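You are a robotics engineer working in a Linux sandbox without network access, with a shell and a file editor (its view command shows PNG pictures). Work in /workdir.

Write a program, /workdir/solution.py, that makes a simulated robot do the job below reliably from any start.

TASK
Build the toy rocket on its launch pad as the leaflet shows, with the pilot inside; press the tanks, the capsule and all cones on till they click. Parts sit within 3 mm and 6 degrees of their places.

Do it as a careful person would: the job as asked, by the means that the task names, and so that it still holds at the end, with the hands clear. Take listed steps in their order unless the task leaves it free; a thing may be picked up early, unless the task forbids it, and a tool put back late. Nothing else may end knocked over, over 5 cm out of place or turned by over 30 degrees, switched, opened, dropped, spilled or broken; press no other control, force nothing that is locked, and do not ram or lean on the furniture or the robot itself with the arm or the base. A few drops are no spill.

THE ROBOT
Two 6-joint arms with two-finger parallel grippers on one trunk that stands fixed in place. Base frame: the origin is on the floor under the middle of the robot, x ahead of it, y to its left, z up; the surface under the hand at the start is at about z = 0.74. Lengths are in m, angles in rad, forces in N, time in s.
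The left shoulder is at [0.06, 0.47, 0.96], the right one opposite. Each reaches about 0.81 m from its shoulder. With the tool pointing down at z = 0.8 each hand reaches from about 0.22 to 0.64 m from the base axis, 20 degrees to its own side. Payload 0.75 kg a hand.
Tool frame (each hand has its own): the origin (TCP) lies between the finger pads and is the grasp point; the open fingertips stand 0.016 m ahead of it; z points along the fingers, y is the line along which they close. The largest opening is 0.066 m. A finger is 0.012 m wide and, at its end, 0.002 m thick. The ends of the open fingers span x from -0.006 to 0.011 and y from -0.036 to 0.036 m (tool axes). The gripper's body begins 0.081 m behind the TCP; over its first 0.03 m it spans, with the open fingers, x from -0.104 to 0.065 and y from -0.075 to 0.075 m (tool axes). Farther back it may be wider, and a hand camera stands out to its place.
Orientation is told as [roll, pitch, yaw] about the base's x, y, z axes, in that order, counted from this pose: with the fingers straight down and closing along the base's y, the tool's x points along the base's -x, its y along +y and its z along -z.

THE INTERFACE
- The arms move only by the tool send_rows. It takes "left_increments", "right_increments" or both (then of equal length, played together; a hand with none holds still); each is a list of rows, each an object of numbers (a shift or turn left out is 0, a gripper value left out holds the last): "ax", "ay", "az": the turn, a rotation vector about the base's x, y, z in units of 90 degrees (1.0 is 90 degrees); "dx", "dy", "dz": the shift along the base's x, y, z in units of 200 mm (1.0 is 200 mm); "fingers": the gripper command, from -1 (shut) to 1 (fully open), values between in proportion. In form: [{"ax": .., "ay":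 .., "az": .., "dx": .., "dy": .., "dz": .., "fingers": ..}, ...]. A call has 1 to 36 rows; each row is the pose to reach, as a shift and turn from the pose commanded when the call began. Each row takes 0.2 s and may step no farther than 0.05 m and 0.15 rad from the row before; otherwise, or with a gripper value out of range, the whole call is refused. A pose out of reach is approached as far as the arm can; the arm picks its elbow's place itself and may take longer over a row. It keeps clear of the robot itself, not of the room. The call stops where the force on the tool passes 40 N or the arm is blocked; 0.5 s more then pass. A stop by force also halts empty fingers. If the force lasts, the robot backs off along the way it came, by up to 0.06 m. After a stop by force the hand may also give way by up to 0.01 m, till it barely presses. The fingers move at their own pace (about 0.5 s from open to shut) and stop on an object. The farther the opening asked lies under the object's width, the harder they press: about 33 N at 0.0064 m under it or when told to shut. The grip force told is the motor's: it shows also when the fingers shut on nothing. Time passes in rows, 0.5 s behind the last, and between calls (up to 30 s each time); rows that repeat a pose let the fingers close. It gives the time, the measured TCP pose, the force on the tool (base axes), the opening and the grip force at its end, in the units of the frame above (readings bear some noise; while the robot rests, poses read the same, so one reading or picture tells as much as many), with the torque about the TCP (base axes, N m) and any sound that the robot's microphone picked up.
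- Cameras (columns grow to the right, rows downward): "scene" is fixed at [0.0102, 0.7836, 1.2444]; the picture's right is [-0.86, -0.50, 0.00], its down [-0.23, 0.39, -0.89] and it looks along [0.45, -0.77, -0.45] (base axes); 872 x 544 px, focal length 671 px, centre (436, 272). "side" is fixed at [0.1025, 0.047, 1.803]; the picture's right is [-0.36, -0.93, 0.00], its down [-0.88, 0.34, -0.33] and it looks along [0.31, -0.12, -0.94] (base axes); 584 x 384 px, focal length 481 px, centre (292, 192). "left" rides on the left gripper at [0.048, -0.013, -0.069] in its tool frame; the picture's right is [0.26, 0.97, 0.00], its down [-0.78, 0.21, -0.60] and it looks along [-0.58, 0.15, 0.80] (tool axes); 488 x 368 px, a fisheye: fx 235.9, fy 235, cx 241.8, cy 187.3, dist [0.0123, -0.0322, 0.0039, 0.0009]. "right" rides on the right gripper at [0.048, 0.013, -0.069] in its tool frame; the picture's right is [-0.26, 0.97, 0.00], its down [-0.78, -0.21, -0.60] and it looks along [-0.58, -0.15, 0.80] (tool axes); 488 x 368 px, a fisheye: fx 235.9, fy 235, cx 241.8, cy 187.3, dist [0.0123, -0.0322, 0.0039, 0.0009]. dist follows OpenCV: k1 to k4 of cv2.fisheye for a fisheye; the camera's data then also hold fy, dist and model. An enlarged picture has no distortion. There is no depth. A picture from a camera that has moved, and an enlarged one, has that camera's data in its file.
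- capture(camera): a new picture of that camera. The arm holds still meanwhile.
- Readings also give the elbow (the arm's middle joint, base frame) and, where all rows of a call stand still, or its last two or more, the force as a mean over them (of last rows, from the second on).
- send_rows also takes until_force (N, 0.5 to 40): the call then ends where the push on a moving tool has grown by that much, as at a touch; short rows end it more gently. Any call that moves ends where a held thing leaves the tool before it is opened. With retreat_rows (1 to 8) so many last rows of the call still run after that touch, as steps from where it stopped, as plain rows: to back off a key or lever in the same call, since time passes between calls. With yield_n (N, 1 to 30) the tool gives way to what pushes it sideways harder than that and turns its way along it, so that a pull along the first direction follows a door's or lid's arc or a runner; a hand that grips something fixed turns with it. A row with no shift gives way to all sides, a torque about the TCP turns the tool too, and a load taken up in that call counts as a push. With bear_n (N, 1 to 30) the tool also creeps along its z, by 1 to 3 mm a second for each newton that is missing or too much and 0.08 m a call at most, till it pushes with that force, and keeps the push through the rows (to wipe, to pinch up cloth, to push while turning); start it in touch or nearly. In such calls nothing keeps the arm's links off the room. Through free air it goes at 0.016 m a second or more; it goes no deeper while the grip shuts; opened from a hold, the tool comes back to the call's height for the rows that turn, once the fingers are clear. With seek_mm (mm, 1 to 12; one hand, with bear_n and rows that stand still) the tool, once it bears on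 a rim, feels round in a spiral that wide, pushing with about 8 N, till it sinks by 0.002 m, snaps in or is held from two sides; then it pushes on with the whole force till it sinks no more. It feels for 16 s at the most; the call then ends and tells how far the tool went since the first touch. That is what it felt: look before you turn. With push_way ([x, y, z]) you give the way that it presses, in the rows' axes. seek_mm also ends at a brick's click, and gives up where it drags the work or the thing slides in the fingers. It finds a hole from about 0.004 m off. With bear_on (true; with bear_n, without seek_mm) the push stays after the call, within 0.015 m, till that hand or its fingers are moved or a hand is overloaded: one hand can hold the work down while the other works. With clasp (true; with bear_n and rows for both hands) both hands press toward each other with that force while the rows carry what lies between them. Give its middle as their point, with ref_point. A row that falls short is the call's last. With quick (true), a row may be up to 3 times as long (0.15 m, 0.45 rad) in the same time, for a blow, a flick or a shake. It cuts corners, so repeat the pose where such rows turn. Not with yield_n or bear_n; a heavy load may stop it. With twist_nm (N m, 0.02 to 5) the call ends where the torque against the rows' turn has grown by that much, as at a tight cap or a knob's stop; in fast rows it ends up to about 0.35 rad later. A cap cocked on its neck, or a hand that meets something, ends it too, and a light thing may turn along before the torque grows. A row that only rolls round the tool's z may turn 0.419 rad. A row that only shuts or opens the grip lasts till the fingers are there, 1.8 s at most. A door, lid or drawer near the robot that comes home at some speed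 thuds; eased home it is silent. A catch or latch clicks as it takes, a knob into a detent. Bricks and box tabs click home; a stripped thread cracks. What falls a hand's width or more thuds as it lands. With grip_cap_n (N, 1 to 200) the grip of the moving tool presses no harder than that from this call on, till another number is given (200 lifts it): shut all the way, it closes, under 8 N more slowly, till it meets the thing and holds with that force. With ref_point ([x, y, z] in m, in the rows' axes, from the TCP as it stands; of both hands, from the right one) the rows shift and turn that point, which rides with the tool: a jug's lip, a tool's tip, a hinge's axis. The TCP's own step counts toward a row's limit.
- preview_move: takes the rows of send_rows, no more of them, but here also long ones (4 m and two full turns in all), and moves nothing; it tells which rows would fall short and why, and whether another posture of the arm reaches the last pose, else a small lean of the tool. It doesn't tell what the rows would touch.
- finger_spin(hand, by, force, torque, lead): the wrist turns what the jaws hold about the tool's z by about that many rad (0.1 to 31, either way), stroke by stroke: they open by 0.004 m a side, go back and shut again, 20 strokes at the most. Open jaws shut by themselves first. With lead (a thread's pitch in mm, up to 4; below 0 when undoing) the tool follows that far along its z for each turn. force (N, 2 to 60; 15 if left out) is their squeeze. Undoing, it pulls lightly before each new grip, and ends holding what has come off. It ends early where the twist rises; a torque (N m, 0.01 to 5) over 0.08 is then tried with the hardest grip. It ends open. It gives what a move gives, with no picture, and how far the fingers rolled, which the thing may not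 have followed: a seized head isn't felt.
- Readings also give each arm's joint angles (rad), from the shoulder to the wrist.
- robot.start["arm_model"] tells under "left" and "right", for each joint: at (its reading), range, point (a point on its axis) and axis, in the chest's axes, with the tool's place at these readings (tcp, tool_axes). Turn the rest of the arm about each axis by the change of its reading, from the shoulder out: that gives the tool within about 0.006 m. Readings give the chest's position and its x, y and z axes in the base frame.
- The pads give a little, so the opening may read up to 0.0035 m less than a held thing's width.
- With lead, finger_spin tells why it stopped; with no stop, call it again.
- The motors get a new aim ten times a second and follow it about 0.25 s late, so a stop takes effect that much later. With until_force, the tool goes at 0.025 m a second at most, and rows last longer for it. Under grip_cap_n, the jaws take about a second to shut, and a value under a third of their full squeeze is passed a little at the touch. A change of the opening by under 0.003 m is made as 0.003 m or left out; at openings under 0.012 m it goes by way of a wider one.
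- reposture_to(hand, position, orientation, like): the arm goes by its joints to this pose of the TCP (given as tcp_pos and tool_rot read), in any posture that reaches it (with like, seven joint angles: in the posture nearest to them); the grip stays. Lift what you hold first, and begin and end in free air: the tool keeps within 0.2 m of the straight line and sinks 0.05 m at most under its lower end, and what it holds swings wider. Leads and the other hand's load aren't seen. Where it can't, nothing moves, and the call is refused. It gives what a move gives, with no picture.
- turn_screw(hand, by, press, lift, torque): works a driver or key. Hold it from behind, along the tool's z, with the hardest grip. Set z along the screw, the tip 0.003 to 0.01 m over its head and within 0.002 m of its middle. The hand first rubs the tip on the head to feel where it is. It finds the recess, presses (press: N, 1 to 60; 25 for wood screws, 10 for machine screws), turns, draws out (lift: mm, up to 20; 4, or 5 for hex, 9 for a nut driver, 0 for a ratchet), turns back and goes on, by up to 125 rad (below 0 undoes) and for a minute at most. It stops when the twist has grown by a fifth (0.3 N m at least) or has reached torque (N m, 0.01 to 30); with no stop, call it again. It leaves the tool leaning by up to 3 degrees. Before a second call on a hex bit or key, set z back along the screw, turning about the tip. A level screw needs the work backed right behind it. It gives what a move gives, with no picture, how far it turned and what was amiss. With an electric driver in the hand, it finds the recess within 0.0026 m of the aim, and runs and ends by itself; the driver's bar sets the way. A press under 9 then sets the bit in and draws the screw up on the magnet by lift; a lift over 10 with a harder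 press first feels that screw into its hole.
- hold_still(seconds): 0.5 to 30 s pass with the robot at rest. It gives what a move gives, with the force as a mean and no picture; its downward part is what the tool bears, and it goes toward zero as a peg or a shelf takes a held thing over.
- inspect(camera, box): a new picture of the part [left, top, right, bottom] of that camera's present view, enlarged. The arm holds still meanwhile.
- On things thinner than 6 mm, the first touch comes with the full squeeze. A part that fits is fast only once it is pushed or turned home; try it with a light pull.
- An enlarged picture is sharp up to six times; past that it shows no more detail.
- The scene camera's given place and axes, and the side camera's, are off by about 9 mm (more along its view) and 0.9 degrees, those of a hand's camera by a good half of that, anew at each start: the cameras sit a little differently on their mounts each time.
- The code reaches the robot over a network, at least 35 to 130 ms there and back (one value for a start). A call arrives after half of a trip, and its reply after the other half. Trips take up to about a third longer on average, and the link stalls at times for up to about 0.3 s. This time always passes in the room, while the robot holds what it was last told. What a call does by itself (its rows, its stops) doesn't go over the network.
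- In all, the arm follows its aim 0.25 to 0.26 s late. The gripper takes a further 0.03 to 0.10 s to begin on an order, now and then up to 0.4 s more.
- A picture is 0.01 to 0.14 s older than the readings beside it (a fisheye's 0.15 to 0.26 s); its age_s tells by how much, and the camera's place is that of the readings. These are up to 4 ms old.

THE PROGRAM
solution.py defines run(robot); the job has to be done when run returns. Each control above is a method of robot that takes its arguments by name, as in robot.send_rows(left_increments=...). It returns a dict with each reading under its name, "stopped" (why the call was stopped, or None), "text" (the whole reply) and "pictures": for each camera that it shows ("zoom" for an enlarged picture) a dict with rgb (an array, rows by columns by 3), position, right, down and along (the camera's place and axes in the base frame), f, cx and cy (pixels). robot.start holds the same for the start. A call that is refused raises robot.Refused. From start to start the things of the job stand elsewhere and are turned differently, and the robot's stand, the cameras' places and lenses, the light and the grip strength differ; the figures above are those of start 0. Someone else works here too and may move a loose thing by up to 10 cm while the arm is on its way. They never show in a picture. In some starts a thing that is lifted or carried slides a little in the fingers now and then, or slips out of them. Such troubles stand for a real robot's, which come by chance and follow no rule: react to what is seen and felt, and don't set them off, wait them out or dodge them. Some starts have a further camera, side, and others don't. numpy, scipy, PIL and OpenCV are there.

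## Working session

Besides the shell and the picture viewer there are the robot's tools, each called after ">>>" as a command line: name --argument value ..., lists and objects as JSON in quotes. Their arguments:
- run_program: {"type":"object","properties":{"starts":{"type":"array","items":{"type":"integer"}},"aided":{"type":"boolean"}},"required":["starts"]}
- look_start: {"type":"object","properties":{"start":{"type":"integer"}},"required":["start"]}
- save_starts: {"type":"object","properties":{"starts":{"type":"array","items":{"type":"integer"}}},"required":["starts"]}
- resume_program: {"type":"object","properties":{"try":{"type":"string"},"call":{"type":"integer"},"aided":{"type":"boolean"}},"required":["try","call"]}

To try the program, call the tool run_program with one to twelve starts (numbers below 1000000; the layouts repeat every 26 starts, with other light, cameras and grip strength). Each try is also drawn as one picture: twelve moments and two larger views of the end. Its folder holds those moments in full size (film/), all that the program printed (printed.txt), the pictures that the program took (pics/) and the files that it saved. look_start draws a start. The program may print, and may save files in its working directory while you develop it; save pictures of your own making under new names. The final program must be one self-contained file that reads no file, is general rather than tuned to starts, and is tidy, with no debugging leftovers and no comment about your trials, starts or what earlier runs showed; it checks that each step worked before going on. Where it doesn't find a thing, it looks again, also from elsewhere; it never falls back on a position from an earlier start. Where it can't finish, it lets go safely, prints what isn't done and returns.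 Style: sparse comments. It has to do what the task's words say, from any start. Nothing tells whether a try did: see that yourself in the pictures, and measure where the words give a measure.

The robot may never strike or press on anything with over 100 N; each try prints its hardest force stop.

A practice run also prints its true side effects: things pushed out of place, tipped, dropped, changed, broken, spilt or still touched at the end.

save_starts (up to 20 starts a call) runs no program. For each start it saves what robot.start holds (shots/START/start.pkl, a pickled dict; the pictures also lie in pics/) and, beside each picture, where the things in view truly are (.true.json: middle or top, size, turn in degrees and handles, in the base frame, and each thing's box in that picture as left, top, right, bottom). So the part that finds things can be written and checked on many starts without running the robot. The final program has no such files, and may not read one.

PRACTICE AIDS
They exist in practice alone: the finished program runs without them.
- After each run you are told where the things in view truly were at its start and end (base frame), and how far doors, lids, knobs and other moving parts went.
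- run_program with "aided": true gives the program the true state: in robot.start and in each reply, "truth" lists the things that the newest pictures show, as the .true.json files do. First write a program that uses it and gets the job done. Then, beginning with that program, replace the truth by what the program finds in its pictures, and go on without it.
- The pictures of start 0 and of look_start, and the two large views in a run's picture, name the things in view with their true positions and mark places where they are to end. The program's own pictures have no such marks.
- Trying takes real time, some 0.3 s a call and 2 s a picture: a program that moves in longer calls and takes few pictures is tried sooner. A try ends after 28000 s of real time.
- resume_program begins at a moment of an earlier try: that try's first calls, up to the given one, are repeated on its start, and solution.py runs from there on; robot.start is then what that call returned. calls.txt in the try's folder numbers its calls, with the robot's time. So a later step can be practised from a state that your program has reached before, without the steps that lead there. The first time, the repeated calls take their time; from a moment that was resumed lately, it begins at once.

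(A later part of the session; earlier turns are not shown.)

>>> run_program --starts '[129,1,2,3,4,6,7,8,9,10,11,12]'

```text
start 129: the program ran to its end; ended at 1668 s after 813 calls; force stops 0; side effects: none; picture: runs/047_start129/film.png
truly, at the start (base frame, m): launch pad middle [0.573, 0.097, 0.768], turned -53.0 degrees; engine bell middle [0.454, 0.5, 0.756], turned 158.0 degrees; tail section middle [0.486, 0.415, 0.773], turned -98.0 degrees; rocket fin middle [0.465, -0.112, 0.777], turned -88.0 degrees; rocket fin middle [0.469, -0.232, 0.777], turned -88.0 degrees; rocket fin middle [0.517, -0.11, 0.777], turned -88.0 degrees; rocket fin middle [0.521, -0.23, 0.777], turned -88.0 degrees; side booster middle [0.644, -0.068, 0.805], turned -88.0 degrees; side booster middle [0.65, -0.268, 0.805], turned -88.0 degrees; booster yoke middle [0.605, -0.169, 0.763], turned -88.0 degrees; toy pilot middle [0.626, 0.437, 0.762], turned 154.0 degrees; fuel tank middle [0.474, 0.328, 0.774], turned -98.0 degrees; booster cone middle [0.626, -0.315, 0.758], turned -4.0 degrees; booster cone middle [0.467, -0.306, 0.761], turned -176.0 degrees; oxygen tank middle [0.604, 0.549, 0.765], turned -167.0 degrees; adapter cone middle [0.569, 0.404, 0.761], turned -98.0 degrees
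truly, at the end (base frame, m): launch pad middle [0.424, 0.082, 0.768], turned -63.0 degrees; engine bell middle [0.425, 0.082, 0.766], turned 69.0 degrees; tail section middle [0.425, 0.082, 0.803], turned 118.0 degrees; rocket fin middle [0.413, 0.046, 0.788], turned -107.0 degrees; rocket fin middle [0.461, 0.071, 0.788], turned -17.0 degrees; rocket fin middle [0.388, 0.093, 0.788], turned 163.0 degrees; rocket fin middle [0.436, 0.118, 0.788], turned 73.0 degrees; side booster middle [0.443, 0.046, 0.815], turned -30.0 degrees; side booster middle [0.406, 0.119, 0.815], turned -29.0 degrees; booster yoke middle [0.424, 0.082, 0.863], turned -63.0 degrees; toy pilot middle [0.425, 0.082, 0.948], turned 128.0 degrees; fuel tank middle [0.425, 0.082, 0.848], turned -172.0 degrees; booster cone middle [0.443, 0.046, 0.881], turned 76.0 degrees; booster cone middle [0.406, 0.119, 0.881], turned -44.0 degrees; oxygen tank middle [0.425, 0.082, 0.887], turned 41.0 degrees; adapter cone middle [0.425, 0.082, 0.913], turned -156.0 degrees
17 built; 4 troubles; ["DROPPED ['oxygen', 0.8148425904688709, 0] 24 [0.4223, 0.0958, 0.9559]", "DROPPED ['adapter', 0.3630861893133641, 0] 9 [0.5032, 0.2625, 0.9533]", "DROPPED ['nose', 0.543171598274039, 0] 14 [0.4645, 0.134, 1.0091]"] ALL DONE

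start 1: the program ran to its end; ended at 1453 s after 704 calls; force stops 0; side effects: none; picture: runs/047_start1/film.png
truly, at the start (base frame, m): launch pad middle [0.605, 0.034, 0.768], turned -82.0 degrees; engine bell middle [0.655, 0.422, 0.756], turned -158.0 degrees; tail section middle [0.46, 0.292, 0.773], turned -82.0 degrees; rocket fin middle [0.466, -0.18, 0.777], turned -95.0 degrees; rocket fin middle [0.455, -0.3, 0.777], turned -95.0 degrees; rocket fin middle [0.517, -0.185, 0.777], turned -95.0 degrees; rocket fin middle [0.507, -0.304, 0.777], turned -95.0 degrees; side booster middle [0.648, -0.157, 0.805], turned -95.0 degrees; side booster middle [0.631, -0.357, 0.805], turned -95.0 degrees; booster yoke middle [0.598, -0.253, 0.763], turned -95.0 degrees; toy pilot middle [0.559, 0.366, 0.762], turned 41.0 degrees; fuel tank middle [0.472, 0.205, 0.774], turned -82.0 degrees; booster cone middle [0.582, -0.152, 0.761], turned -95.0 degrees; booster cone middle [0.463, -0.411, 0.755], turned -149.0 degrees; oxygen tank middle [0.537, 0.43, 0.767], turned 41.0 degrees; adapter cone middle [0.543, 0.303, 0.761], turned -82.0 degrees
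truly, at the end (base frame, m): launch pad middle [0.43, 0.004, 0.768], turned 146.0 degrees; engine bell middle [0.431, 0.004, 0.766], turned -11.0 degrees; tail section middle [0.43, 0.004, 0.803], turned 146.0 degrees; rocket fin middle [0.437, -0.033, 0.788], turned -79.0 degrees; rocket fin middle [0.393, -0.003, 0.788], turned -169.0 degrees; rocket fin middle [0.423, 0.042, 0.788], turned 101.0 degrees; rocket fin middle [0.468, 0.012, 0.788], turned 11.0 degrees; side booster middle [0.396, 0.027, 0.815], turned -100.0 degrees; side booster middle [0.464, -0.019, 0.815], turned -40.0 degrees; booster yoke middle [0.43, 0.004, 0.863], turned -34.0 degrees; toy pilot middle [0.559, 0.366, 0.762], turned 41.0 degrees; fuel tank middle [0.43, 0.004, 0.848], turned -56.0 degrees; booster cone middle [0.524, -0.065, 0.751], turned 164.0 degrees; booster cone middle [0.464, -0.019, 0.881], turned 131.0 degrees; oxygen tank middle [0.537, 0.43, 0.767], turned 41.0 degrees; adapter cone middle [0.543, 0.303, 0.761], turned -82.0 degrees
11 built; 9 troubles; ["DROPPED ['cone', 0.36120395786600745, 0] 10 [0.5252, -0.0872, 0.915]"] /workdir/src/h_job.py", line 724, in persist
    raise Trouble(last)
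vis.Trouble: the fingers do not get round the cone

start 2: the program ran to its end; ended at 1489 s after 586 calls; force stops 0; side effects: rocket high on the floor; picture: runs/047_start2/film.png
truly, at the start (base frame, m): launch pad middle [0.54, -0.008, 0.768], turned -70.0 degrees; engine bell middle [0.437, 0.408, 0.754], turned 126.0 degrees; tail section middle [0.468, 0.265, 0.773], turned -90.0 degrees; rocket fin middle [0.454, -0.244, 0.777], turned -88.0 degrees; rocket fin middle [0.459, -0.364, 0.777], turned -88.0 degrees; rocket fin middle [0.506, -0.242, 0.777], turned -88.0 degrees; rocket fin middle [0.511, -0.362, 0.777], turned -88.0 degrees; side booster middle [0.633, -0.198, 0.805], turned -88.0 degrees; side booster middle [0.641, -0.398, 0.805], turned -88.0 degrees; booster yoke middle [0.595, -0.299, 0.763], turned -88.0 degrees; toy pilot middle [0.634, 0.309, 0.762], turned -90.0 degrees; fuel tank middle [0.468, 0.177, 0.774], turned -90.0 degrees; booster cone middle [0.409, -0.424, 0.758], turned -64.0 degrees; booster cone middle [0.547, -0.444, 0.759], turned 85.0 degrees; oxygen tank middle [0.539, 0.395, 0.767], turned 77.0 degrees; adapter cone middle [0.576, 0.292, 0.761], turned -52.0 degrees
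truly, at the end (base frame, m): launch pad middle [0.42, -0.027, 0.768], turned 141.0 degrees; engine bell middle [0.421, -0.027, 0.766], turned -179.0 degrees; tail section middle [0.42, -0.027, 0.803], turned 141.0 degrees; rocket fin middle [0.382, -0.032, 0.788], turned -174.0 degrees; rocket fin middle [0.458, -0.023, 0.788], turned 6.0 degrees; rocket fin middle [0.416, 0.011, 0.788], turned 96.0 degrees; rocket fin middle [0.425, -0.065, 0.788], turned -84.0 degrees; side booster middle [0.389, -0.001, 0.815], turned -80.0 degrees; side booster middle [0.452, -0.053, 0.815], turned -96.0 degrees; booster yoke middle [0.421, -0.027, 0.863], turned -40.0 degrees; toy pilot middle [0.634, 0.309, 0.762], turned -90.0 degrees; fuel tank middle [0.42, -0.027, 0.848], turned -156.0 degrees; booster cone middle [0.389, -0.001, 0.881], turned -88.0 degrees; booster cone middle [0.452, -0.053, 0.881], turned -179.0 degrees; oxygen tank middle [0.827, 0.794, 0.026], turned -25.0 degrees; adapter cone middle [0.576, 0.292, 0.761], turned -52.0 degrees
12 built; 8 troubles; ["DROPPED ['oxygen', 0.24599383627038146, 0] 6 [0.5135, 0.2965, 0.9518]"] ^^^^^^^
  File "/workdir/src/h_job.py", line 724, in persist
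    raise Trouble(last)
vis.Trouble: no oxygen is in sight

start 3: the program ran to its end; ended at 1666 s after 753 calls; force stops 0; side effects: none; picture: runs/047_start3/film.png
truly, at the start (base frame, m): launch pad middle [0.394, -0.096, 0.768], turned -73.0 degrees; engine bell middle [0.27, 0.284, 0.755], turned 154.0 degrees; tail section middle [0.322, 0.217, 0.773], turned -90.0 degrees; rocket fin middle [0.334, -0.291, 0.777], turned -107.0 degrees; rocket fin middle [0.298, -0.406, 0.777], turned -107.0 degrees; rocket fin middle [0.383, -0.307, 0.777], turned -107.0 degrees; rocket fin middle [0.347, -0.421, 0.777], turned -107.0 degrees; side booster middle [0.517, -0.308, 0.805], turned -107.0 degrees; side booster middle [0.457, -0.499, 0.805], turned -107.0 degrees; booster yoke middle [0.447, -0.391, 0.763], turned -107.0 degrees; toy pilot middle [0.464, 0.122, 0.762], turned 157.0 degrees; fuel tank middle [0.322, 0.129, 0.774], turned -90.0 degrees; booster cone middle [0.454, -0.289, 0.761], turned -107.0 degrees; booster cone middle [0.368, -0.49, 0.761], turned 138.0 degrees; oxygen tank middle [0.511, 0.342, 0.767], turned -12.0 degrees; adapter cone middle [0.436, 0.274, 0.761], turned -16.0 degrees
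truly, at the end (base frame, m): launch pad middle [0.4, -0.04, 0.768], turned 137.0 degrees; engine bell middle [0.4, -0.039, 0.766], turned 109.0 degrees; tail section middle [0.4, -0.04, 0.803], turned 137.0 degrees; rocket fin middle [0.398, -0.002, 0.788], turned 94.0 degrees; rocket fin middle [0.402, -0.078, 0.788], turned -88.0 degrees; rocket fin middle [0.362, -0.042, 0.788], turned -178.0 degrees; rocket fin middle [0.438, -0.039, 0.788], turned 1.0 degrees; side booster middle [0.369, -0.012, 0.815], turned -13.0 degrees; side booster middle [0.429, -0.068, 0.815], turned -16.0 degrees; booster yoke middle [0.399, -0.04, 0.863], turned -43.0 degrees; toy pilot middle [0.487, 0.127, 0.754], turned 102.0 degrees; fuel tank middle [0.4, -0.04, 0.848], turned -147.0 degrees; booster cone middle [0.369, -0.012, 0.881], turned 111.0 degrees; booster cone middle [0.429, -0.068, 0.881], turned 6.0 degrees; oxygen tank middle [0.4, -0.04, 0.887], turned -83.0 degrees; adapter cone middle [0.4, -0.04, 0.913], turned 98.0 degrees
14 built; 13 troubles; ["DROPPED ['cone', 0.45669760740872767, 0] 9 [0.43, -0.0989, 0.9235]", "DROPPED ['adapter', 0.26983230920244905, 0] 8 [0.3907, 0.1955, 0.9588]", "DROPPED ['capsule', 0.5120702853507088, 0] 13 [0.3963, 0.0042, 0.9829]"] ^^^^^^
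  File "/workdir/src/h_job.py", line 724, in persist
    raise Trouble(last)
vis.Trouble: no capsule is in sight

start 4: the program ran to its end; ended at 1497 s after 702 calls; force stops 0; side effects: none; picture: runs/047_start4/film.png
truly, at the start (base frame, m): launch pad middle [0.478, 0.012, 0.768], turned -79.0 degrees; engine bell middle [0.367, 0.378, 0.756], turned -96.0 degrees; tail section middle [0.359, 0.29, 0.773], turned -96.0 degrees; rocket fin middle [0.363, -0.244, 0.777], turned -88.0 degrees; rocket fin middle [0.368, -0.364, 0.777], turned -88.0 degrees; rocket fin middle [0.415, -0.242, 0.777], turned -88.0 degrees; rocket fin middle [0.42, -0.362, 0.777], turned -88.0 degrees; side booster middle [0.541, -0.198, 0.805], turned -88.0 degrees; side booster middle [0.549, -0.398, 0.805], turned -88.0 degrees; booster yoke middle [0.503, -0.3, 0.763], turned -88.0 degrees; toy pilot middle [0.542, 0.259, 0.762], turned -174.0 degrees; fuel tank middle [0.35, 0.202, 0.774], turned -96.0 degrees; booster cone middle [0.314, -0.318, 0.758], turned 13.0 degrees; booster cone middle [0.437, -0.436, 0.761], turned 74.0 degrees; oxygen tank middle [0.486, 0.363, 0.767], turned 161.0 degrees; adapter cone middle [0.442, 0.282, 0.761], turned -96.0 degrees
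truly, at the end (base frame, m): launch pad middle [0.371, -0.009, 0.768], turned 152.0 degrees; engine bell middle [0.371, -0.01, 0.766], turned 119.0 degrees; tail section middle [0.371, -0.01, 0.803], turned 152.0 degrees; rocket fin middle [0.36, 0.027, 0.788], turned 107.0 degrees; rocket fin middle [0.335, -0.021, 0.788], turned -163.0 degrees; rocket fin middle [0.382, -0.046, 0.788], turned -73.0 degrees; rocket fin middle [0.408, 0.002, 0.788], turned 17.0 degrees; side booster middle [0.407, -0.029, 0.815], turned -116.0 degrees; side booster middle [0.335, 0.01, 0.815], turned -90.0 degrees; booster yoke middle [0.371, -0.009, 0.863], turned -28.0 degrees; toy pilot middle [0.371, -0.01, 0.948], turned -163.0 degrees; fuel tank middle [0.371, -0.01, 0.848], turned -151.0 degrees; booster cone middle [0.407, -0.029, 0.881], turned -165.0 degrees; booster cone middle [0.335, 0.01, 0.881], turned 102.0 degrees; oxygen tank middle [0.371, -0.01, 0.887], turned -166.0 degrees; adapter cone middle [0.371, -0.01, 0.913], turned -50.0 degrees
17 built; 3 troubles; ["DROPPED ['cone', 0.45669760740872767, 0] 11 [0.4206, -0.1937, 0.9294]", "DROPPED ['adapter', 0.26983230920244905, 0] 7 [0.4218, 0.2188, 0.9561]", "DROPPED ['capsule', 0.5120702853507088, 0] 12 [0.3879, 0.0428, 0.978]"] ALL DONE

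start 6: the program ran to its end; ended at 1533 s after 720 calls; force stops 0; side effects: none; picture: runs/047_start6/film.png
truly, at the start (base frame, m): launch pad middle [0.556, 0.002, 0.768], turned -111.0 degrees; engine bell middle [0.6, 0.367, 0.756], turned 103.0 degrees; tail section middle [0.399, 0.321, 0.773], turned 170.0 degrees; rocket fin middle [0.406, -0.25, 0.777], turned -88.0 degrees; rocket fin middle [0.411, -0.37, 0.777], turned -88.0 degrees; rocket fin middle [0.458, -0.248, 0.777], turned -88.0 degrees; rocket fin middle [0.463, -0.368, 0.777], turned -88.0 degrees; side booster middle [0.584, -0.204, 0.805], turned -88.0 degrees; side booster middle [0.593, -0.404, 0.805], turned -88.0 degrees; booster yoke middle [0.546, -0.306, 0.763], turned -88.0 degrees; toy pilot middle [0.58, 0.286, 0.762], turned 129.0 degrees; fuel tank middle [0.418, 0.177, 0.774], turned -90.0 degrees; booster cone middle [0.518, -0.207, 0.761], turned -88.0 degrees; booster cone middle [0.502, -0.44, 0.761], turned -159.0 degrees; oxygen tank middle [0.462, 0.413, 0.765], turned 70.0 degrees; adapter cone middle [0.518, 0.32, 0.761], turned -74.0 degrees
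truly, at the end (base frame, m): launch pad middle [0.371, -0.023, 0.768], turned 149.0 degrees; engine bell middle [0.371, -0.023, 0.766], turned -151.0 degrees; tail section middle [0.371, -0.023, 0.803], turned 61.0 degrees; rocket fin middle [0.36, 0.014, 0.788], turned 106.0 degrees; rocket fin middle [0.334, -0.033, 0.788], turned -164.0 degrees; rocket fin middle [0.408, -0.012, 0.788], turned 16.0 degrees; rocket fin middle [0.382, -0.06, 0.788], turned -74.0 degrees; side booster middle [0.335, -0.002, 0.815], turned -132.0 degrees; side booster middle [0.406, -0.044, 0.815], turned -85.0 degrees; booster yoke middle [0.371, -0.023, 0.863], turned -31.0 degrees; toy pilot middle [0.37, -0.024, 0.948], turned -166.0 degrees; fuel tank middle [0.371, -0.023, 0.848], turned -58.0 degrees; booster cone middle [0.406, -0.044, 0.881], turned -117.0 degrees; booster cone middle [0.335, -0.002, 0.881], turned 172.0 degrees; oxygen tank middle [0.371, -0.023, 0.887], turned -35.0 degrees; adapter cone middle [0.371, -0.023, 0.913], turned -21.0 degrees
17 built; 3 troubles; ["DROPPED ['adapter', 0.2297513188869093, 0] 7 [0.4939, 0.2574, 0.9539]", "DROPPED ['capsule', 0.2516389301707629, 0] 5 [0.4826, 0.1576, 0.966]", "DROPPED ['pilot', 0.3953070936649443, 0] 10 [0.4936, 0.1561, 1.0149]"] ALL DONE

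start 7: the program ran to its end; ended at 1434 s after 726 calls; force stops 0; side effects: rocket pilot on the floor; picture: runs/047_start7/film.png
truly, at the start (base frame, m): launch pad middle [0.526, 0.017, 0.768], turned -96.0 degrees; engine bell middle [0.407, 0.362, 0.754], turned -48.0 degrees; tail section middle [0.473, 0.259, 0.773], turned -86.0 degrees; rocket fin middle [0.478, -0.201, 0.777], turned -108.0 degrees; rocket fin middle [0.44, -0.315, 0.777], turned -108.0 degrees; rocket fin middle [0.527, -0.217, 0.777], turned -108.0 degrees; rocket fin middle [0.49, -0.331, 0.777], turned -108.0 degrees; side booster middle [0.661, -0.22, 0.805], turned -108.0 degrees; side booster middle [0.599, -0.41, 0.805], turned -108.0 degrees; booster yoke middle [0.59, -0.302, 0.763], turned -108.0 degrees; toy pilot middle [0.62, 0.173, 0.762], turned 136.0 degrees; fuel tank middle [0.479, 0.171, 0.774], turned -86.0 degrees; booster cone middle [0.598, -0.199, 0.761], turned -108.0 degrees; booster cone middle [0.498, -0.403, 0.761], turned 144.0 degrees; oxygen tank middle [0.597, 0.347, 0.767], turned 12.0 degrees; adapter cone middle [0.557, 0.265, 0.761], turned -86.0 degrees
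truly, at the end (base frame, m): launch pad middle [0.43, -0.02, 0.768], turned 146.0 degrees; engine bell middle [0.43, -0.02, 0.766], turned -123.0 degrees; tail section middle [0.431, -0.02, 0.803], turned 146.0 degrees; rocket fin middle [0.438, -0.058, 0.788], turned -79.0 degrees; rocket fin middle [0.393, -0.028, 0.788], turned -169.0 degrees; rocket fin middle [0.468, -0.013, 0.788], turned 11.0 degrees; rocket fin middle [0.423, 0.017, 0.788], turned 101.0 degrees; side booster middle [0.397, 0.004, 0.815], turned -95.0 degrees; side booster middle [0.464, -0.043, 0.815], turned -52.0 degrees; booster yoke middle [0.43, -0.02, 0.863], turned -35.0 degrees; toy pilot middle [0.248, 0.126, 0.016], turned 117.0 degrees; fuel tank middle [0.431, -0.02, 0.848], turned -59.0 degrees; booster cone middle [0.464, -0.043, 0.881], turned -111.0 degrees; booster cone middle [0.397, 0.004, 0.881], turned -159.0 degrees; oxygen tank middle [0.431, -0.02, 0.887], turned 16.0 degrees; adapter cone middle [0.431, -0.02, 0.913], turned -148.0 degrees
15 built; 10 troubles; ["DROPPED ['oxygen', 0.8045182442784489, 0] 21 [0.4287, -0.0082, 0.9608]", "DROPPED ['adapter', 0.16641005990344862, 0] 3 [0.5524, 0.2683, 0.9507]", "DROPPED ['pilot', 0.4453314616491606, 0] 10 [0.5134, 0.0692, 1.0097]"] ^^^^^^^^
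  File "/workdir/src/h_job.py", line 724, in persist
    raise Trouble(last)
vis.Trouble: no pilot is in sight

start 8: the program ran to its end; ended at 1575 s after 781 calls; force stops 0; side effects: none; picture: runs/047_start8/film.png
truly, at the start (base frame, m): launch pad middle [0.524, 0.008, 0.768], turned -94.0 degrees; engine bell middle [0.472, 0.45, 0.756], turned 12.0 degrees; tail section middle [0.464, 0.32, 0.773], turned -98.0 degrees; rocket fin middle [0.464, -0.184, 0.777], turned -90.0 degrees; rocket fin middle [0.464, -0.304, 0.777], turned -90.0 degrees; rocket fin middle [0.516, -0.184, 0.777], turned -90.0 degrees; rocket fin middle [0.516, -0.304, 0.777], turned -90.0 degrees; side booster middle [0.644, -0.146, 0.805], turned -90.0 degrees; side booster middle [0.644, -0.346, 0.805], turned -90.0 degrees; booster yoke middle [0.602, -0.246, 0.763], turned -90.0 degrees; toy pilot middle [0.6, 0.21, 0.762], turned 176.0 degrees; fuel tank middle [0.453, 0.233, 0.774], turned -98.0 degrees; booster cone middle [0.408, -0.243, 0.758], turned -154.0 degrees; booster cone middle [0.43, -0.325, 0.761], turned 80.0 degrees; oxygen tank middle [0.613, 0.403, 0.767], turned 4.0 degrees; adapter cone middle [0.548, 0.309, 0.761], turned -98.0 degrees
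truly, at the end (base frame, m): launch pad middle [0.416, -0.014, 0.768], turned 146.0 degrees; engine bell middle [0.416, -0.014, 0.766], turned -125.0 degrees; tail section middle [0.416, -0.014, 0.803], turned -34.0 degrees; rocket fin middle [0.424, -0.052, 0.788], turned -79.0 degrees; rocket fin middle [0.379, -0.022, 0.788], turned -169.0 degrees; rocket fin middle [0.409, 0.023, 0.788], turned 101.0 degrees; rocket fin middle [0.454, -0.007, 0.788], turned 11.0 degrees; side booster middle [0.382, 0.008, 0.815], turned -108.0 degrees; side booster middle [0.45, -0.037, 0.815], turned -96.0 degrees; booster yoke middle [0.416, -0.015, 0.863], turned -34.0 degrees; fuel tank middle [0.416, -0.014, 0.848], turned -161.0 degrees; booster cone middle [0.382, 0.008, 0.881], turned -173.0 degrees; booster cone middle [0.45, -0.037, 0.881], turned -75.0 degrees; oxygen tank middle [0.416, -0.014, 0.887], turned -60.0 degrees; adapter cone middle [0.416, -0.014, 0.913], turned -99.0 degrees; crew capsule middle [0.416, -0.014, 0.935], turned -72.0 degrees
17 built; 4 troubles; ["DROPPED ['cone', 0.3332664072438438, 0] 11 [0.4175, -0.1822, 0.9322]", "DROPPED ['adapter', 0.5063786157674779, 0] 13 [0.4504, 0.0919, 0.9561]", "DROPPED ['nose', 0.7524524224293195, 0] 19 [0.4081, -0.0071, 1.0158]"] ALL DONE

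start 9: the program ran to its end; ended at 1094 s after 546 calls; force stops 0; side effects: rocket cone0 on the floor; picture: runs/047_start9/film.png
truly, at the start (base frame, m): launch pad middle [0.545, -0.036, 0.768], turned -103.0 degrees; engine bell middle [0.61, 0.412, 0.754], turned 67.0 degrees; tail section middle [0.434, 0.235, 0.773], turned -78.0 degrees; rocket fin middle [0.432, -0.256, 0.777], turned -85.0 degrees; rocket fin middle [0.442, -0.376, 0.777], turned -85.0 degrees; rocket fin middle [0.484, -0.252, 0.777], turned -85.0 degrees; rocket fin middle [0.494, -0.372, 0.777], turned -85.0 degrees; side booster middle [0.609, -0.203, 0.805], turned -85.0 degrees; side booster middle [0.625, -0.403, 0.805], turned -85.0 degrees; booster yoke middle [0.575, -0.307, 0.763], turned -85.0 degrees; toy pilot middle [0.615, 0.307, 0.762], turned -84.0 degrees; fuel tank middle [0.452, 0.149, 0.774], turned -78.0 degrees; booster cone middle [0.543, -0.209, 0.761], turned -85.0 degrees; booster cone middle [0.548, -0.393, 0.761], turned 162.0 degrees; oxygen tank middle [0.363, 0.301, 0.766], turned -80.0 degrees; adapter cone middle [0.516, 0.253, 0.761], turned -78.0 degrees
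truly, at the end (base frame, m): launch pad middle [0.368, -0.028, 0.768], turned 147.0 degrees; engine bell middle [0.368, -0.027, 0.766], turned 142.0 degrees; tail section middle [0.368, -0.028, 0.803], turned 147.0 degrees; rocket fin middle [0.36, 0.009, 0.788], turned 102.0 degrees; rocket fin middle [0.376, -0.065, 0.788], turned -78.0 degrees; rocket fin middle [0.405, -0.02, 0.788], turned 12.0 degrees; rocket fin middle [0.331, -0.036, 0.788], turned -168.0 degrees; side booster middle [0.334, -0.005, 0.815], turned -118.0 degrees; side booster middle [0.402, -0.05, 0.815], turned -28.0 degrees; booster yoke middle [0.368, -0.028, 0.863], turned -33.0 degrees; toy pilot middle [0.615, 0.307, 0.762], turned -84.0 degrees; fuel tank middle [0.368, -0.028, 0.848], turned -64.0 degrees; booster cone middle [0.175, -0.245, 0.015], turned -110.0 degrees; booster cone middle [0.402, -0.05, 0.881], turned 174.0 degrees; oxygen tank middle [0.363, 0.301, 0.766], turned -80.0 degrees; adapter cone middle [0.516, 0.253, 0.761], turned -78.0 degrees
11 built; 10 troubles; ["DROPPED ['cone', 0.4848932718142922, 0] 10 [0.4211, -0.0779, 0.9215]"] ^^^^^^^^^
  File "/workdir/src/h_job.py", line 724, in persist
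    raise Trouble(last)
vis.Trouble: no cone is in sight

start 10: the program ran to its end; ended at 1873 s after 726 calls; force stops 0; side effects: rocket taper on the floor; picture: runs/047_start10/film.png
truly, at the start (base frame, m): launch pad middle [0.578, -0.041, 0.768], turned -75.0 degrees; engine bell middle [0.431, 0.338, 0.756], turned 84.0 degrees; tail section middle [0.468, 0.265, 0.773], turned -90.0 degrees; rocket fin middle [0.475, -0.253, 0.777], turned -100.0 degrees; rocket fin middle [0.453, -0.371, 0.777], turned -100.0 degrees; rocket fin middle [0.526, -0.262, 0.777], turned -100.0 degrees; rocket fin middle [0.504, -0.38, 0.777], turned -100.0 degrees; side booster middle [0.659, -0.247, 0.805], turned -100.0 degrees; side booster middle [0.623, -0.444, 0.805], turned -100.0 degrees; booster yoke middle [0.599, -0.338, 0.763], turned -100.0 degrees; toy pilot middle [0.634, 0.309, 0.762], turned -90.0 degrees; fuel tank middle [0.468, 0.177, 0.774], turned -90.0 degrees; booster cone middle [0.414, -0.277, 0.758], turned -61.0 degrees; booster cone middle [0.453, -0.459, 0.758], turned -122.0 degrees; oxygen tank middle [0.67, 0.381, 0.767], turned -76.0 degrees; adapter cone middle [0.552, 0.265, 0.761], turned -90.0 degrees
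truly, at the end (base frame, m): launch pad middle [0.415, -0.018, 0.768], turned 143.0 degrees; engine bell middle [0.415, -0.019, 0.766], turned -100.0 degrees; tail section middle [0.415, -0.019, 0.803], turned 143.0 degrees; rocket fin middle [0.409, 0.019, 0.788], turned 98.0 degrees; rocket fin middle [0.377, -0.024, 0.788], turned -172.0 degrees; rocket fin middle [0.453, -0.013, 0.788], turned 8.0 degrees; rocket fin middle [0.42, -0.057, 0.788], turned -82.0 degrees; side booster middle [0.382, 0.006, 0.815], turned -79.0 degrees; side booster middle [0.448, -0.043, 0.815], turned -17.0 degrees; booster yoke middle [0.415, -0.018, 0.863], turned -37.0 degrees; toy pilot middle [0.632, 0.309, 0.762], turned -90.0 degrees; fuel tank middle [0.415, -0.019, 0.848], turned -142.0 degrees; booster cone middle [0.448, -0.043, 0.881], turned 171.0 degrees; booster cone middle [0.382, 0.006, 0.881], turned 66.0 degrees; oxygen tank middle [0.415, -0.019, 0.887], turned 171.0 degrees; adapter cone middle [-0.5, 0.193, 0.017], turned 29.0 degrees
13 built; 9 troubles; ["DROPPED ['oxygen', 0.5434131613663218, 0] 15 [0.4781, 0.1001, 0.9553]", "DROPPED ['adapter', 0.797840875073449, 0] 19 [0.4149, -0.0121, 0.9596]"] ^^^^^^
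  File "/workdir/src/h_job.py", line 724, in persist
    raise Trouble(last)
vis.Trouble: no adapter is in sight

start 11: the program ran to its end; ended at 1392 s after 670 calls; force stops 0; side effects: none; picture: runs/047_start11/film.png
truly, at the start (base frame, m): launch pad middle [0.369, -0.041, 0.768], turned -108.0 degrees; engine bell middle [0.519, 0.317, 0.756], turned -115.0 degrees; tail section middle [0.318, 0.215, 0.773], turned -90.0 degrees; rocket fin middle [0.321, -0.324, 0.777], turned -99.0 degrees; rocket fin middle [0.302, -0.442, 0.777], turned -99.0 degrees; rocket fin middle [0.372, -0.332, 0.777], turned -99.0 degrees; rocket fin middle [0.353, -0.45, 0.777], turned -99.0 degrees; side booster middle [0.505, -0.314, 0.805], turned -99.0 degrees; side booster middle [0.473, -0.512, 0.805], turned -99.0 degrees; booster yoke middle [0.447, -0.406, 0.763], turned -99.0 degrees; toy pilot middle [0.465, 0.237, 0.762], turned -111.0 degrees; fuel tank middle [0.318, 0.127, 0.774], turned -90.0 degrees; booster cone middle [0.27, -0.49, 0.761], turned 137.0 degrees; booster cone middle [0.345, -0.507, 0.761], turned 126.0 degrees; oxygen tank middle [0.426, 0.361, 0.765], turned 169.0 degrees; adapter cone middle [0.402, 0.215, 0.761], turned -90.0 degrees
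truly, at the end (base frame, m): launch pad middle [0.349, -0.041, 0.768], turned 150.0 degrees; engine bell middle [0.349, -0.041, 0.766], turned -6.0 degrees; tail section middle [0.349, -0.042, 0.803], turned 150.0 degrees; rocket fin middle [0.339, -0.005, 0.788], turned 105.0 degrees; rocket fin middle [0.359, -0.078, 0.788], turned -75.0 degrees; rocket fin middle [0.312, -0.051, 0.788], turned -165.0 degrees; rocket fin middle [0.386, -0.032, 0.788], turned 15.0 degrees; side booster middle [0.314, -0.02, 0.815], turned -127.0 degrees; side booster middle [0.384, -0.062, 0.815], turned 40.0 degrees; booster yoke middle [0.349, -0.041, 0.863], turned -30.0 degrees; toy pilot middle [0.349, -0.041, 0.948], turned 154.0 degrees; fuel tank middle [0.349, -0.042, 0.848], turned -43.0 degrees; booster cone middle [0.384, -0.062, 0.881], turned -103.0 degrees; booster cone middle [0.314, -0.02, 0.881], turned 109.0 degrees; oxygen tank middle [0.349, -0.042, 0.887], turned 52.0 degrees; adapter cone middle [0.349, -0.042, 0.913], turned -176.0 degrees
17 built; 3 troubles; ["DROPPED ['cone', 0.7261733586658022, 0] 26 [0.3846, -0.0783, 0.9259]", "DROPPED ['adapter', 0.18956173232676912, 0] 5 [0.3984, 0.1985, 0.9647]", "DROPPED ['capsule', 0.5327082304892208, 0] 13 [0.3636, 0.0093, 0.9791]"] ALL DONE

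start 12: the program ran to its end; ended at 1478 s after 733 calls; force stops 0; side effects: none; picture: runs/047_start12/film.png
truly, at the start (base frame, m): launch pad middle [0.581, -0.002, 0.768], turned -69.0 degrees; engine bell middle [0.468, 0.403, 0.756], turned -90.0 degrees; tail section middle [0.468, 0.315, 0.773], turned -90.0 degrees; rocket fin middle [0.478, -0.192, 0.777], turned -91.0 degrees; rocket fin middle [0.476, -0.312, 0.777], turned -91.0 degrees; rocket fin middle [0.53, -0.193, 0.777], turned -91.0 degrees; rocket fin middle [0.528, -0.313, 0.777], turned -91.0 degrees; side booster middle [0.659, -0.156, 0.805], turned -91.0 degrees; side booster middle [0.655, -0.356, 0.805], turned -91.0 degrees; booster yoke middle [0.615, -0.256, 0.763], turned -91.0 degrees; toy pilot middle [0.578, 0.225, 0.762], turned 71.0 degrees; fuel tank middle [0.468, 0.227, 0.774], turned -90.0 degrees; booster cone middle [0.438, -0.408, 0.755], turned 80.0 degrees; booster cone middle [0.426, -0.333, 0.759], turned 167.0 degrees; oxygen tank middle [0.658, 0.448, 0.767], turned -81.0 degrees; adapter cone middle [0.552, 0.315, 0.761], turned -90.0 degrees
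truly, at the end (base frame, m): launch pad middle [0.423, -0.03, 0.768], turned 143.0 degrees; engine bell middle [0.424, -0.03, 0.766], turned 101.0 degrees; tail section middle [0.424, -0.03, 0.803], turned 143.0 degrees; rocket fin middle [0.461, -0.025, 0.788], turned 8.0 degrees; rocket fin middle [0.418, 0.007, 0.788], turned 98.0 degrees; rocket fin middle [0.429, -0.068, 0.788], turned -82.0 degrees; rocket fin middle [0.386, -0.035, 0.788], turned -172.0 degrees; side booster middle [0.391, -0.005, 0.815], turned -114.0 degrees; side booster middle [0.456, -0.055, 0.815], turned -10.0 degrees; booster yoke middle [0.423, -0.03, 0.863], turned -38.0 degrees; toy pilot middle [0.423, -0.03, 0.948], turned -4.0 degrees; fuel tank middle [0.424, -0.03, 0.848], turned -70.0 degrees; booster cone middle [0.456, -0.055, 0.881], turned 13.0 degrees; booster cone middle [0.391, -0.005, 0.881], turned 8.0 degrees; oxygen tank middle [0.424, -0.03, 0.887], turned -148.0 degrees; adapter cone middle [0.424, -0.03, 0.913], turned -53.0 degrees
17 built; 3 troubles; ["DROPPED ['adapter', 0.5370017336734532, 0] 13 [0.4496, 0.0606, 0.9576]", "DROPPED ['capsule', 0.7020502807648196, 0] 19 [0.42, -0.0243, 0.9789]", "DROPPED ['nose', 0.18523864996971318, 0] 5 [0.6276, 0.2344, 0.9889]"] ALL DONE
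```

```bash
cd /workdir; ls; ls dev src; cat build.py; wc -l src/*
```

```text
__pycache__
build.py
dev
last.sh
mont.py
ov.py
pics
runs
shots
solution.py
src
start0
t_reach.py
t_top.py
truth.py
v
dev:
__pycache__
dbg.py
drop.json
ed.py
hand.pkl
kin.py
main.py
main_drop.py
main_lean.py
main_slip.py
main_tour.py
pad3.pkl
pmodels.py
resume.txt
shapes.pkl
solution_031.py
solution_035.py
solution_037.py
solution_046.py
src_027
src_029
src_030
src_031
src_034
src_035
src_037
src_041
src_042
src_044
src_046
sum.sh
t_110.py
t_121.py
t_121b.py
t_121c.py
t_121d.py
t_bench.py
t_bench2.py
t_bench3.py
t_bias.py
t_big.py
t_cal.py
t_cap.py
t_chk.py
t_climb.py
t_err.py
t_fall.py
t_fall2.py
t_fall3.py
t_fall4.py
t_fall5.py
t_fall6.py
t_fall7.py
t_fall8.py
t_fin.py
t_fin2.py
t_fing.py
t_fing2.py
t_free.py
t_head.py
t_kin.py
t_lag.py
t_low.py
t_meet.py
t_meet2.py
t_meet3.py
t_meet4.py
t_meet5.py
t_mos.py
t_mos2.py
t_near.py
t_near2.py
t_pad.py
t_pad1.py
t_pilot2.py
t_pink.py
t_pres.py
t_q.py
t_reg.py
t_runup.py
t_runup2.py
t_s2.py
t_s3.py
t_s4.py
t_s5.py
t_same.py
t_search.py
t_shape.py
t_sight.py
t_slid.py
t_slide.py
t_spare.py
t_spot.py
t_stiff.py
t_sweep.py
t_tip.py
t_top2.py
t_touch.py
t_x.py
tours.pkl
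unused.py
vis.py
wrap.py

src:
a_geom.py
b_shapes.py
c_models.py
d_vision.py
e_arm.py
f_search.py
g_plan.py
h_job.py
import glob
head='''"""Builds the toy rocket on its launch pad.

The hand cameras find the parts by fitting their outlines, the pad serves to calibrate the arms, and each
part is lined up with its seat in pictures that show both before it is lowered and pressed home.
"""
'''
s=head+'\n\n\n'.join(open(f).read().strip('\n') for f in sorted(glob.glob('/workdir/src/*.py')))+'\n'
s=''.join(l for l in s.splitlines(True) if not l.rstrip().endswith('# dbg'))
open('/workdir/solution.py','w').write(s); compile(s,'solution.py','exec'); print(len(s.splitlines()),'lines')
   104 src/a_geom.py
   188 src/b_shapes.py
    82 src/c_models.py
   227 src/d_vision.py
   286 src/e_arm.py
   226 src/f_search.py
   246 src/g_plan.py
   760 src/h_job.py
  2119 total
```

```bash
cd /workdir; for s in 1 3; do echo "=== $s"; grep -E "DROPPED|Trouble|STUDY|spare|==|^   \[|heard" runs/047_start$s/log.txt | cut -c1-220 | head -80; done
```

```text
=== 1
== explored call 34 cpu 36 wall 228 mem 251
== pad call 47 cpu 39 wall 278 mem 257
== bell call 77 cpu 44 wall 354 mem 257
== tail call 105 cpu 49 wall 408 mem 257
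== fin call 129 cpu 54 wall 461 mem 257
== fin call 153 cpu 58 wall 513 mem 257
== fin call 225 cpu 77 wall 749 mem 257
== fin call 248 cpu 83 wall 804 mem 257
   [273 send_rows] heard: snap
== fuel call 279 cpu 89 wall 873 mem 257
== booster call 305 cpu 96 wall 933 mem 257
== booster call 330 cpu 104 wall 996 mem 257
== yoke call 351 cpu 111 wall 1053 mem 291
   [358 send_rows] heard: thud
DROPPED ['cone', 0.36120395786600745, 0] 10 [0.5252, -0.0872, 0.915]
Trouble: the right arm let go for practice.
     STUDY cone [ 0.489 -0.081  0.75 ] 109 ['0.76', '0.79', '0.83']
   [396 send_rows] heard: snap
== cone call 402 cpu 187 wall 1384 mem 303
     spare left 145.8 0.026000000000000002 usual 590.1 [[-0.61, 0.789, 0.074, 0.488], [0.21, 0.251, -0.945, -0.067], [-0.764, -0.561, -0.319, 0.755]]
     spare right 31.4 0.026000000000000002 usual 149.5 [[-0.61, 0.789, 0.074, 0.488], [0.21, 0.251, -0.945, -0.067], [-0.764, -0.561, -0.319, 0.755]]
Trouble: the fingers do not get round the cone.
     spare left 108.6 0.026000000000000002 usual 599.1 [[-0.61, 0.788, 0.084, 0.521], [0.215, 0.267, -0.94, -0.052], [-0.762, -0.555, -0.332, 0.758]]
     spare right 38.5 0.026000000000000002 usual 159.2 [[-0.61, 0.788, 0.084, 0.521], [0.215, 0.267, -0.94, -0.052], [-0.762, -0.555, -0.332, 0.758]]
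Trouble: the fingers did not close on the cone.
     spare left 121.2 0.026000000000000002 usual 568.3 [[-0.612, 0.791, 0.021, 0.522], [0.238, 0.209, -0.948, -0.052], [-0.754, -0.576, -0.317, 0.758]]
     spare right 45.8 0.026000000000000002 usual 154.2 [[-0.612, 0.791, 0.021, 0.522], [0.238, 0.209, -0.948, -0.052], [-0.754, -0.576, -0.317, 0.758]]
Trouble: the fingers do not get round the cone.
     spare left 119.8 0.026000000000000002 usual 590.4 [[-0.611, 0.789, 0.063, 0.521], [0.215, 0.241, -0.946, -0.052], [-0.762, -0.565, -0.317, 0.758]]
     spare right 49.9 0.026000000000000002 usual 160.7 [[-0.611, 0.789, 0.063, 0.521], [0.215, 0.241, -0.946, -0.052], [-0.762, -0.565, -0.317, 0.758]]
Trouble: the fingers do not get round the cone.
     spare left 129.7 0.026000000000000002 usual 572.9 [[-0.612, 0.791, 0.012, 0.522], [0.243, 0.203, -0.949, -0.052], [-0.752, -0.578, -0.316, 0.758]]
     spare right 55.7 0.026000000000000002 usual 161.6 [[-0.612, 0.791, 0.012, 0.522], [0.243, 0.203, -0.949, -0.052], [-0.752, -0.578, -0.316, 0.758]]
Trouble: the fingers do not get round the cone.
     spare left 131.0 0.026000000000000002 usual 591.2 [[-0.612, 0.79, 0.039, 0.521], [0.231, 0.226, -0.946, -0.052], [-0.756, -0.57, -0.321, 0.758]]
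     spare right 58.0 0.026000000000000002 usual 169.0 [[-0.612, 0.79, 0.039, 0.521], [0.231, 0.226, -0.946, -0.052], [-0.756, -0.57, -0.321, 0.758]]
Trouble: the fingers do not get round the cone.
     spare left 137.1 0.026000000000000002 usual 597.3 [[-0.612, 0.79, 0.029, 0.522], [0.247, 0.226, -0.942, -0.052], [-0.751, -0.57, -0.333, 0.758]]
     spare right 64.0 0.026000000000000002 usual 178.4 [[-0.612, 0.79, 0.029, 0.522], [0.247, 0.226, -0.942, -0.052], [-0.751, -0.57, -0.333, 0.758]]
Trouble: the fingers did not close on the cone.
     spare left 140.2 0.026000000000000002 usual 603.9 [[-0.612, 0.79, 0.034, 0.521], [0.246, 0.231, -0.942, -0.052], [-0.751, -0.568, -0.335, 0.758]]
     spare right 67.3 0.026000000000000002 usual 183.0 [[-0.612, 0.79, 0.034, 0.521], [0.246, 0.231, -0.942, -0.052], [-0.751, -0.568, -0.335, 0.758]]
Trouble: the fingers do not get round the cone.
    raise Trouble(last)
vis.Trouble: the fingers do not get round the cone
=== 3
== explored call 34 cpu 35 wall 213 mem 251
== pad call 45 cpu 37 wall 254 mem 257
== bell call 79 cpu 41 wall 325 mem 257
== tail call 109 cpu 47 wall 386 mem 257
== fin call 137 cpu 52 wall 448 mem 257
   [143 send_rows] stopped in row 5 (right hand): the held thing left the tool; the commanded pose is now the measured one
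Trouble: the right arm stopped in row 5 (right hand): the held thing left the tool; the commanded pose is now the measured one.
     STUDY fin [ 0.381 -0.304  0.777] 4 ['0.67', '0.67', '0.74']
== fin call 186 cpu 128 wall 667 mem 257
== fin call 222 cpu 137 wall 779 mem 257
== fin call 247 cpu 143 wall 836 mem 257
   [274 send_rows] heard: snap
== fuel call 280 cpu 149 wall 907 mem 257
== booster call 310 cpu 159 wall 981 mem 257
== booster call 339 cpu 171 wall 1069 mem 257
== yoke call 364 cpu 179 wall 1141 mem 292
   [373 send_rows] heard: thud
DROPPED ['cone', 0.45669760740872767, 0] 9 [0.43, -0.0989, 0.9235]
Trouble: the right arm let go for practice.
     STUDY cone [ 0.399 -0.164  0.749] 109 ['0.83', '0.82', '0.80']
   [414 send_rows] heard: snap
== cone call 420 cpu 268 wall 1567 mem 302
     spare left 145.7 0.026000000000000002 usual 263.2 [[0.144, -0.301, -0.943, 0.413], [-0.966, -0.25, -0.068, -0.163], [-0.216, 0.92, -0.327, 0.754]]
     spare right 12.0 0.026000000000000002 usual 135.8 [[0.144, -0.301, -0.943, 0.413], [-0.966, -0.25, -0.068, -0.163], [-0.216, 0.92, -0.327, 0.754]]
   [471 send_rows] heard: snap
== cone call 477 cpu 291 wall 1786 mem 302
   [511 send_rows] heard: snap
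== oxygen call 517 cpu 311 wall 1975 mem 317
Trouble: the adapter is not where it was.
     STUDY adapter [0.385 0.257 0.761] 0 ['0.69', '0.72', '0.72']
   [549 send_rows] heard: thud
DROPPED ['adapter', 0.26983230920244905, 0] 8 [0.3907, 0.1955, 0.9588]
Trouble: the left arm let go for practice.
     STUDY adapter [0.391 0.229 0.766] 11 ['0.68', '0.65', '0.66']
Trouble: the fingers do not get round the adapter.
   [602 send_rows] heard: snap
== adapter call 608 cpu 545 wall 3000 mem 324
   [617 send_rows] heard: thud
DROPPED ['capsule', 0.5120702853507088, 0] 13 [0.3963, 0.0042, 0.9829]
Trouble: the left arm let go for practice.
Trouble: no capsule is in sight.
Trouble: no capsule is in sight.
Trouble: no capsule is in sight.
Trouble: no capsule is in sight.
Trouble: no capsule is in sight.
Trouble: no capsule is in sight.
Trouble: no capsule is in sight.
    raise Trouble(last)
vis.Trouble: no capsule is in sight
```

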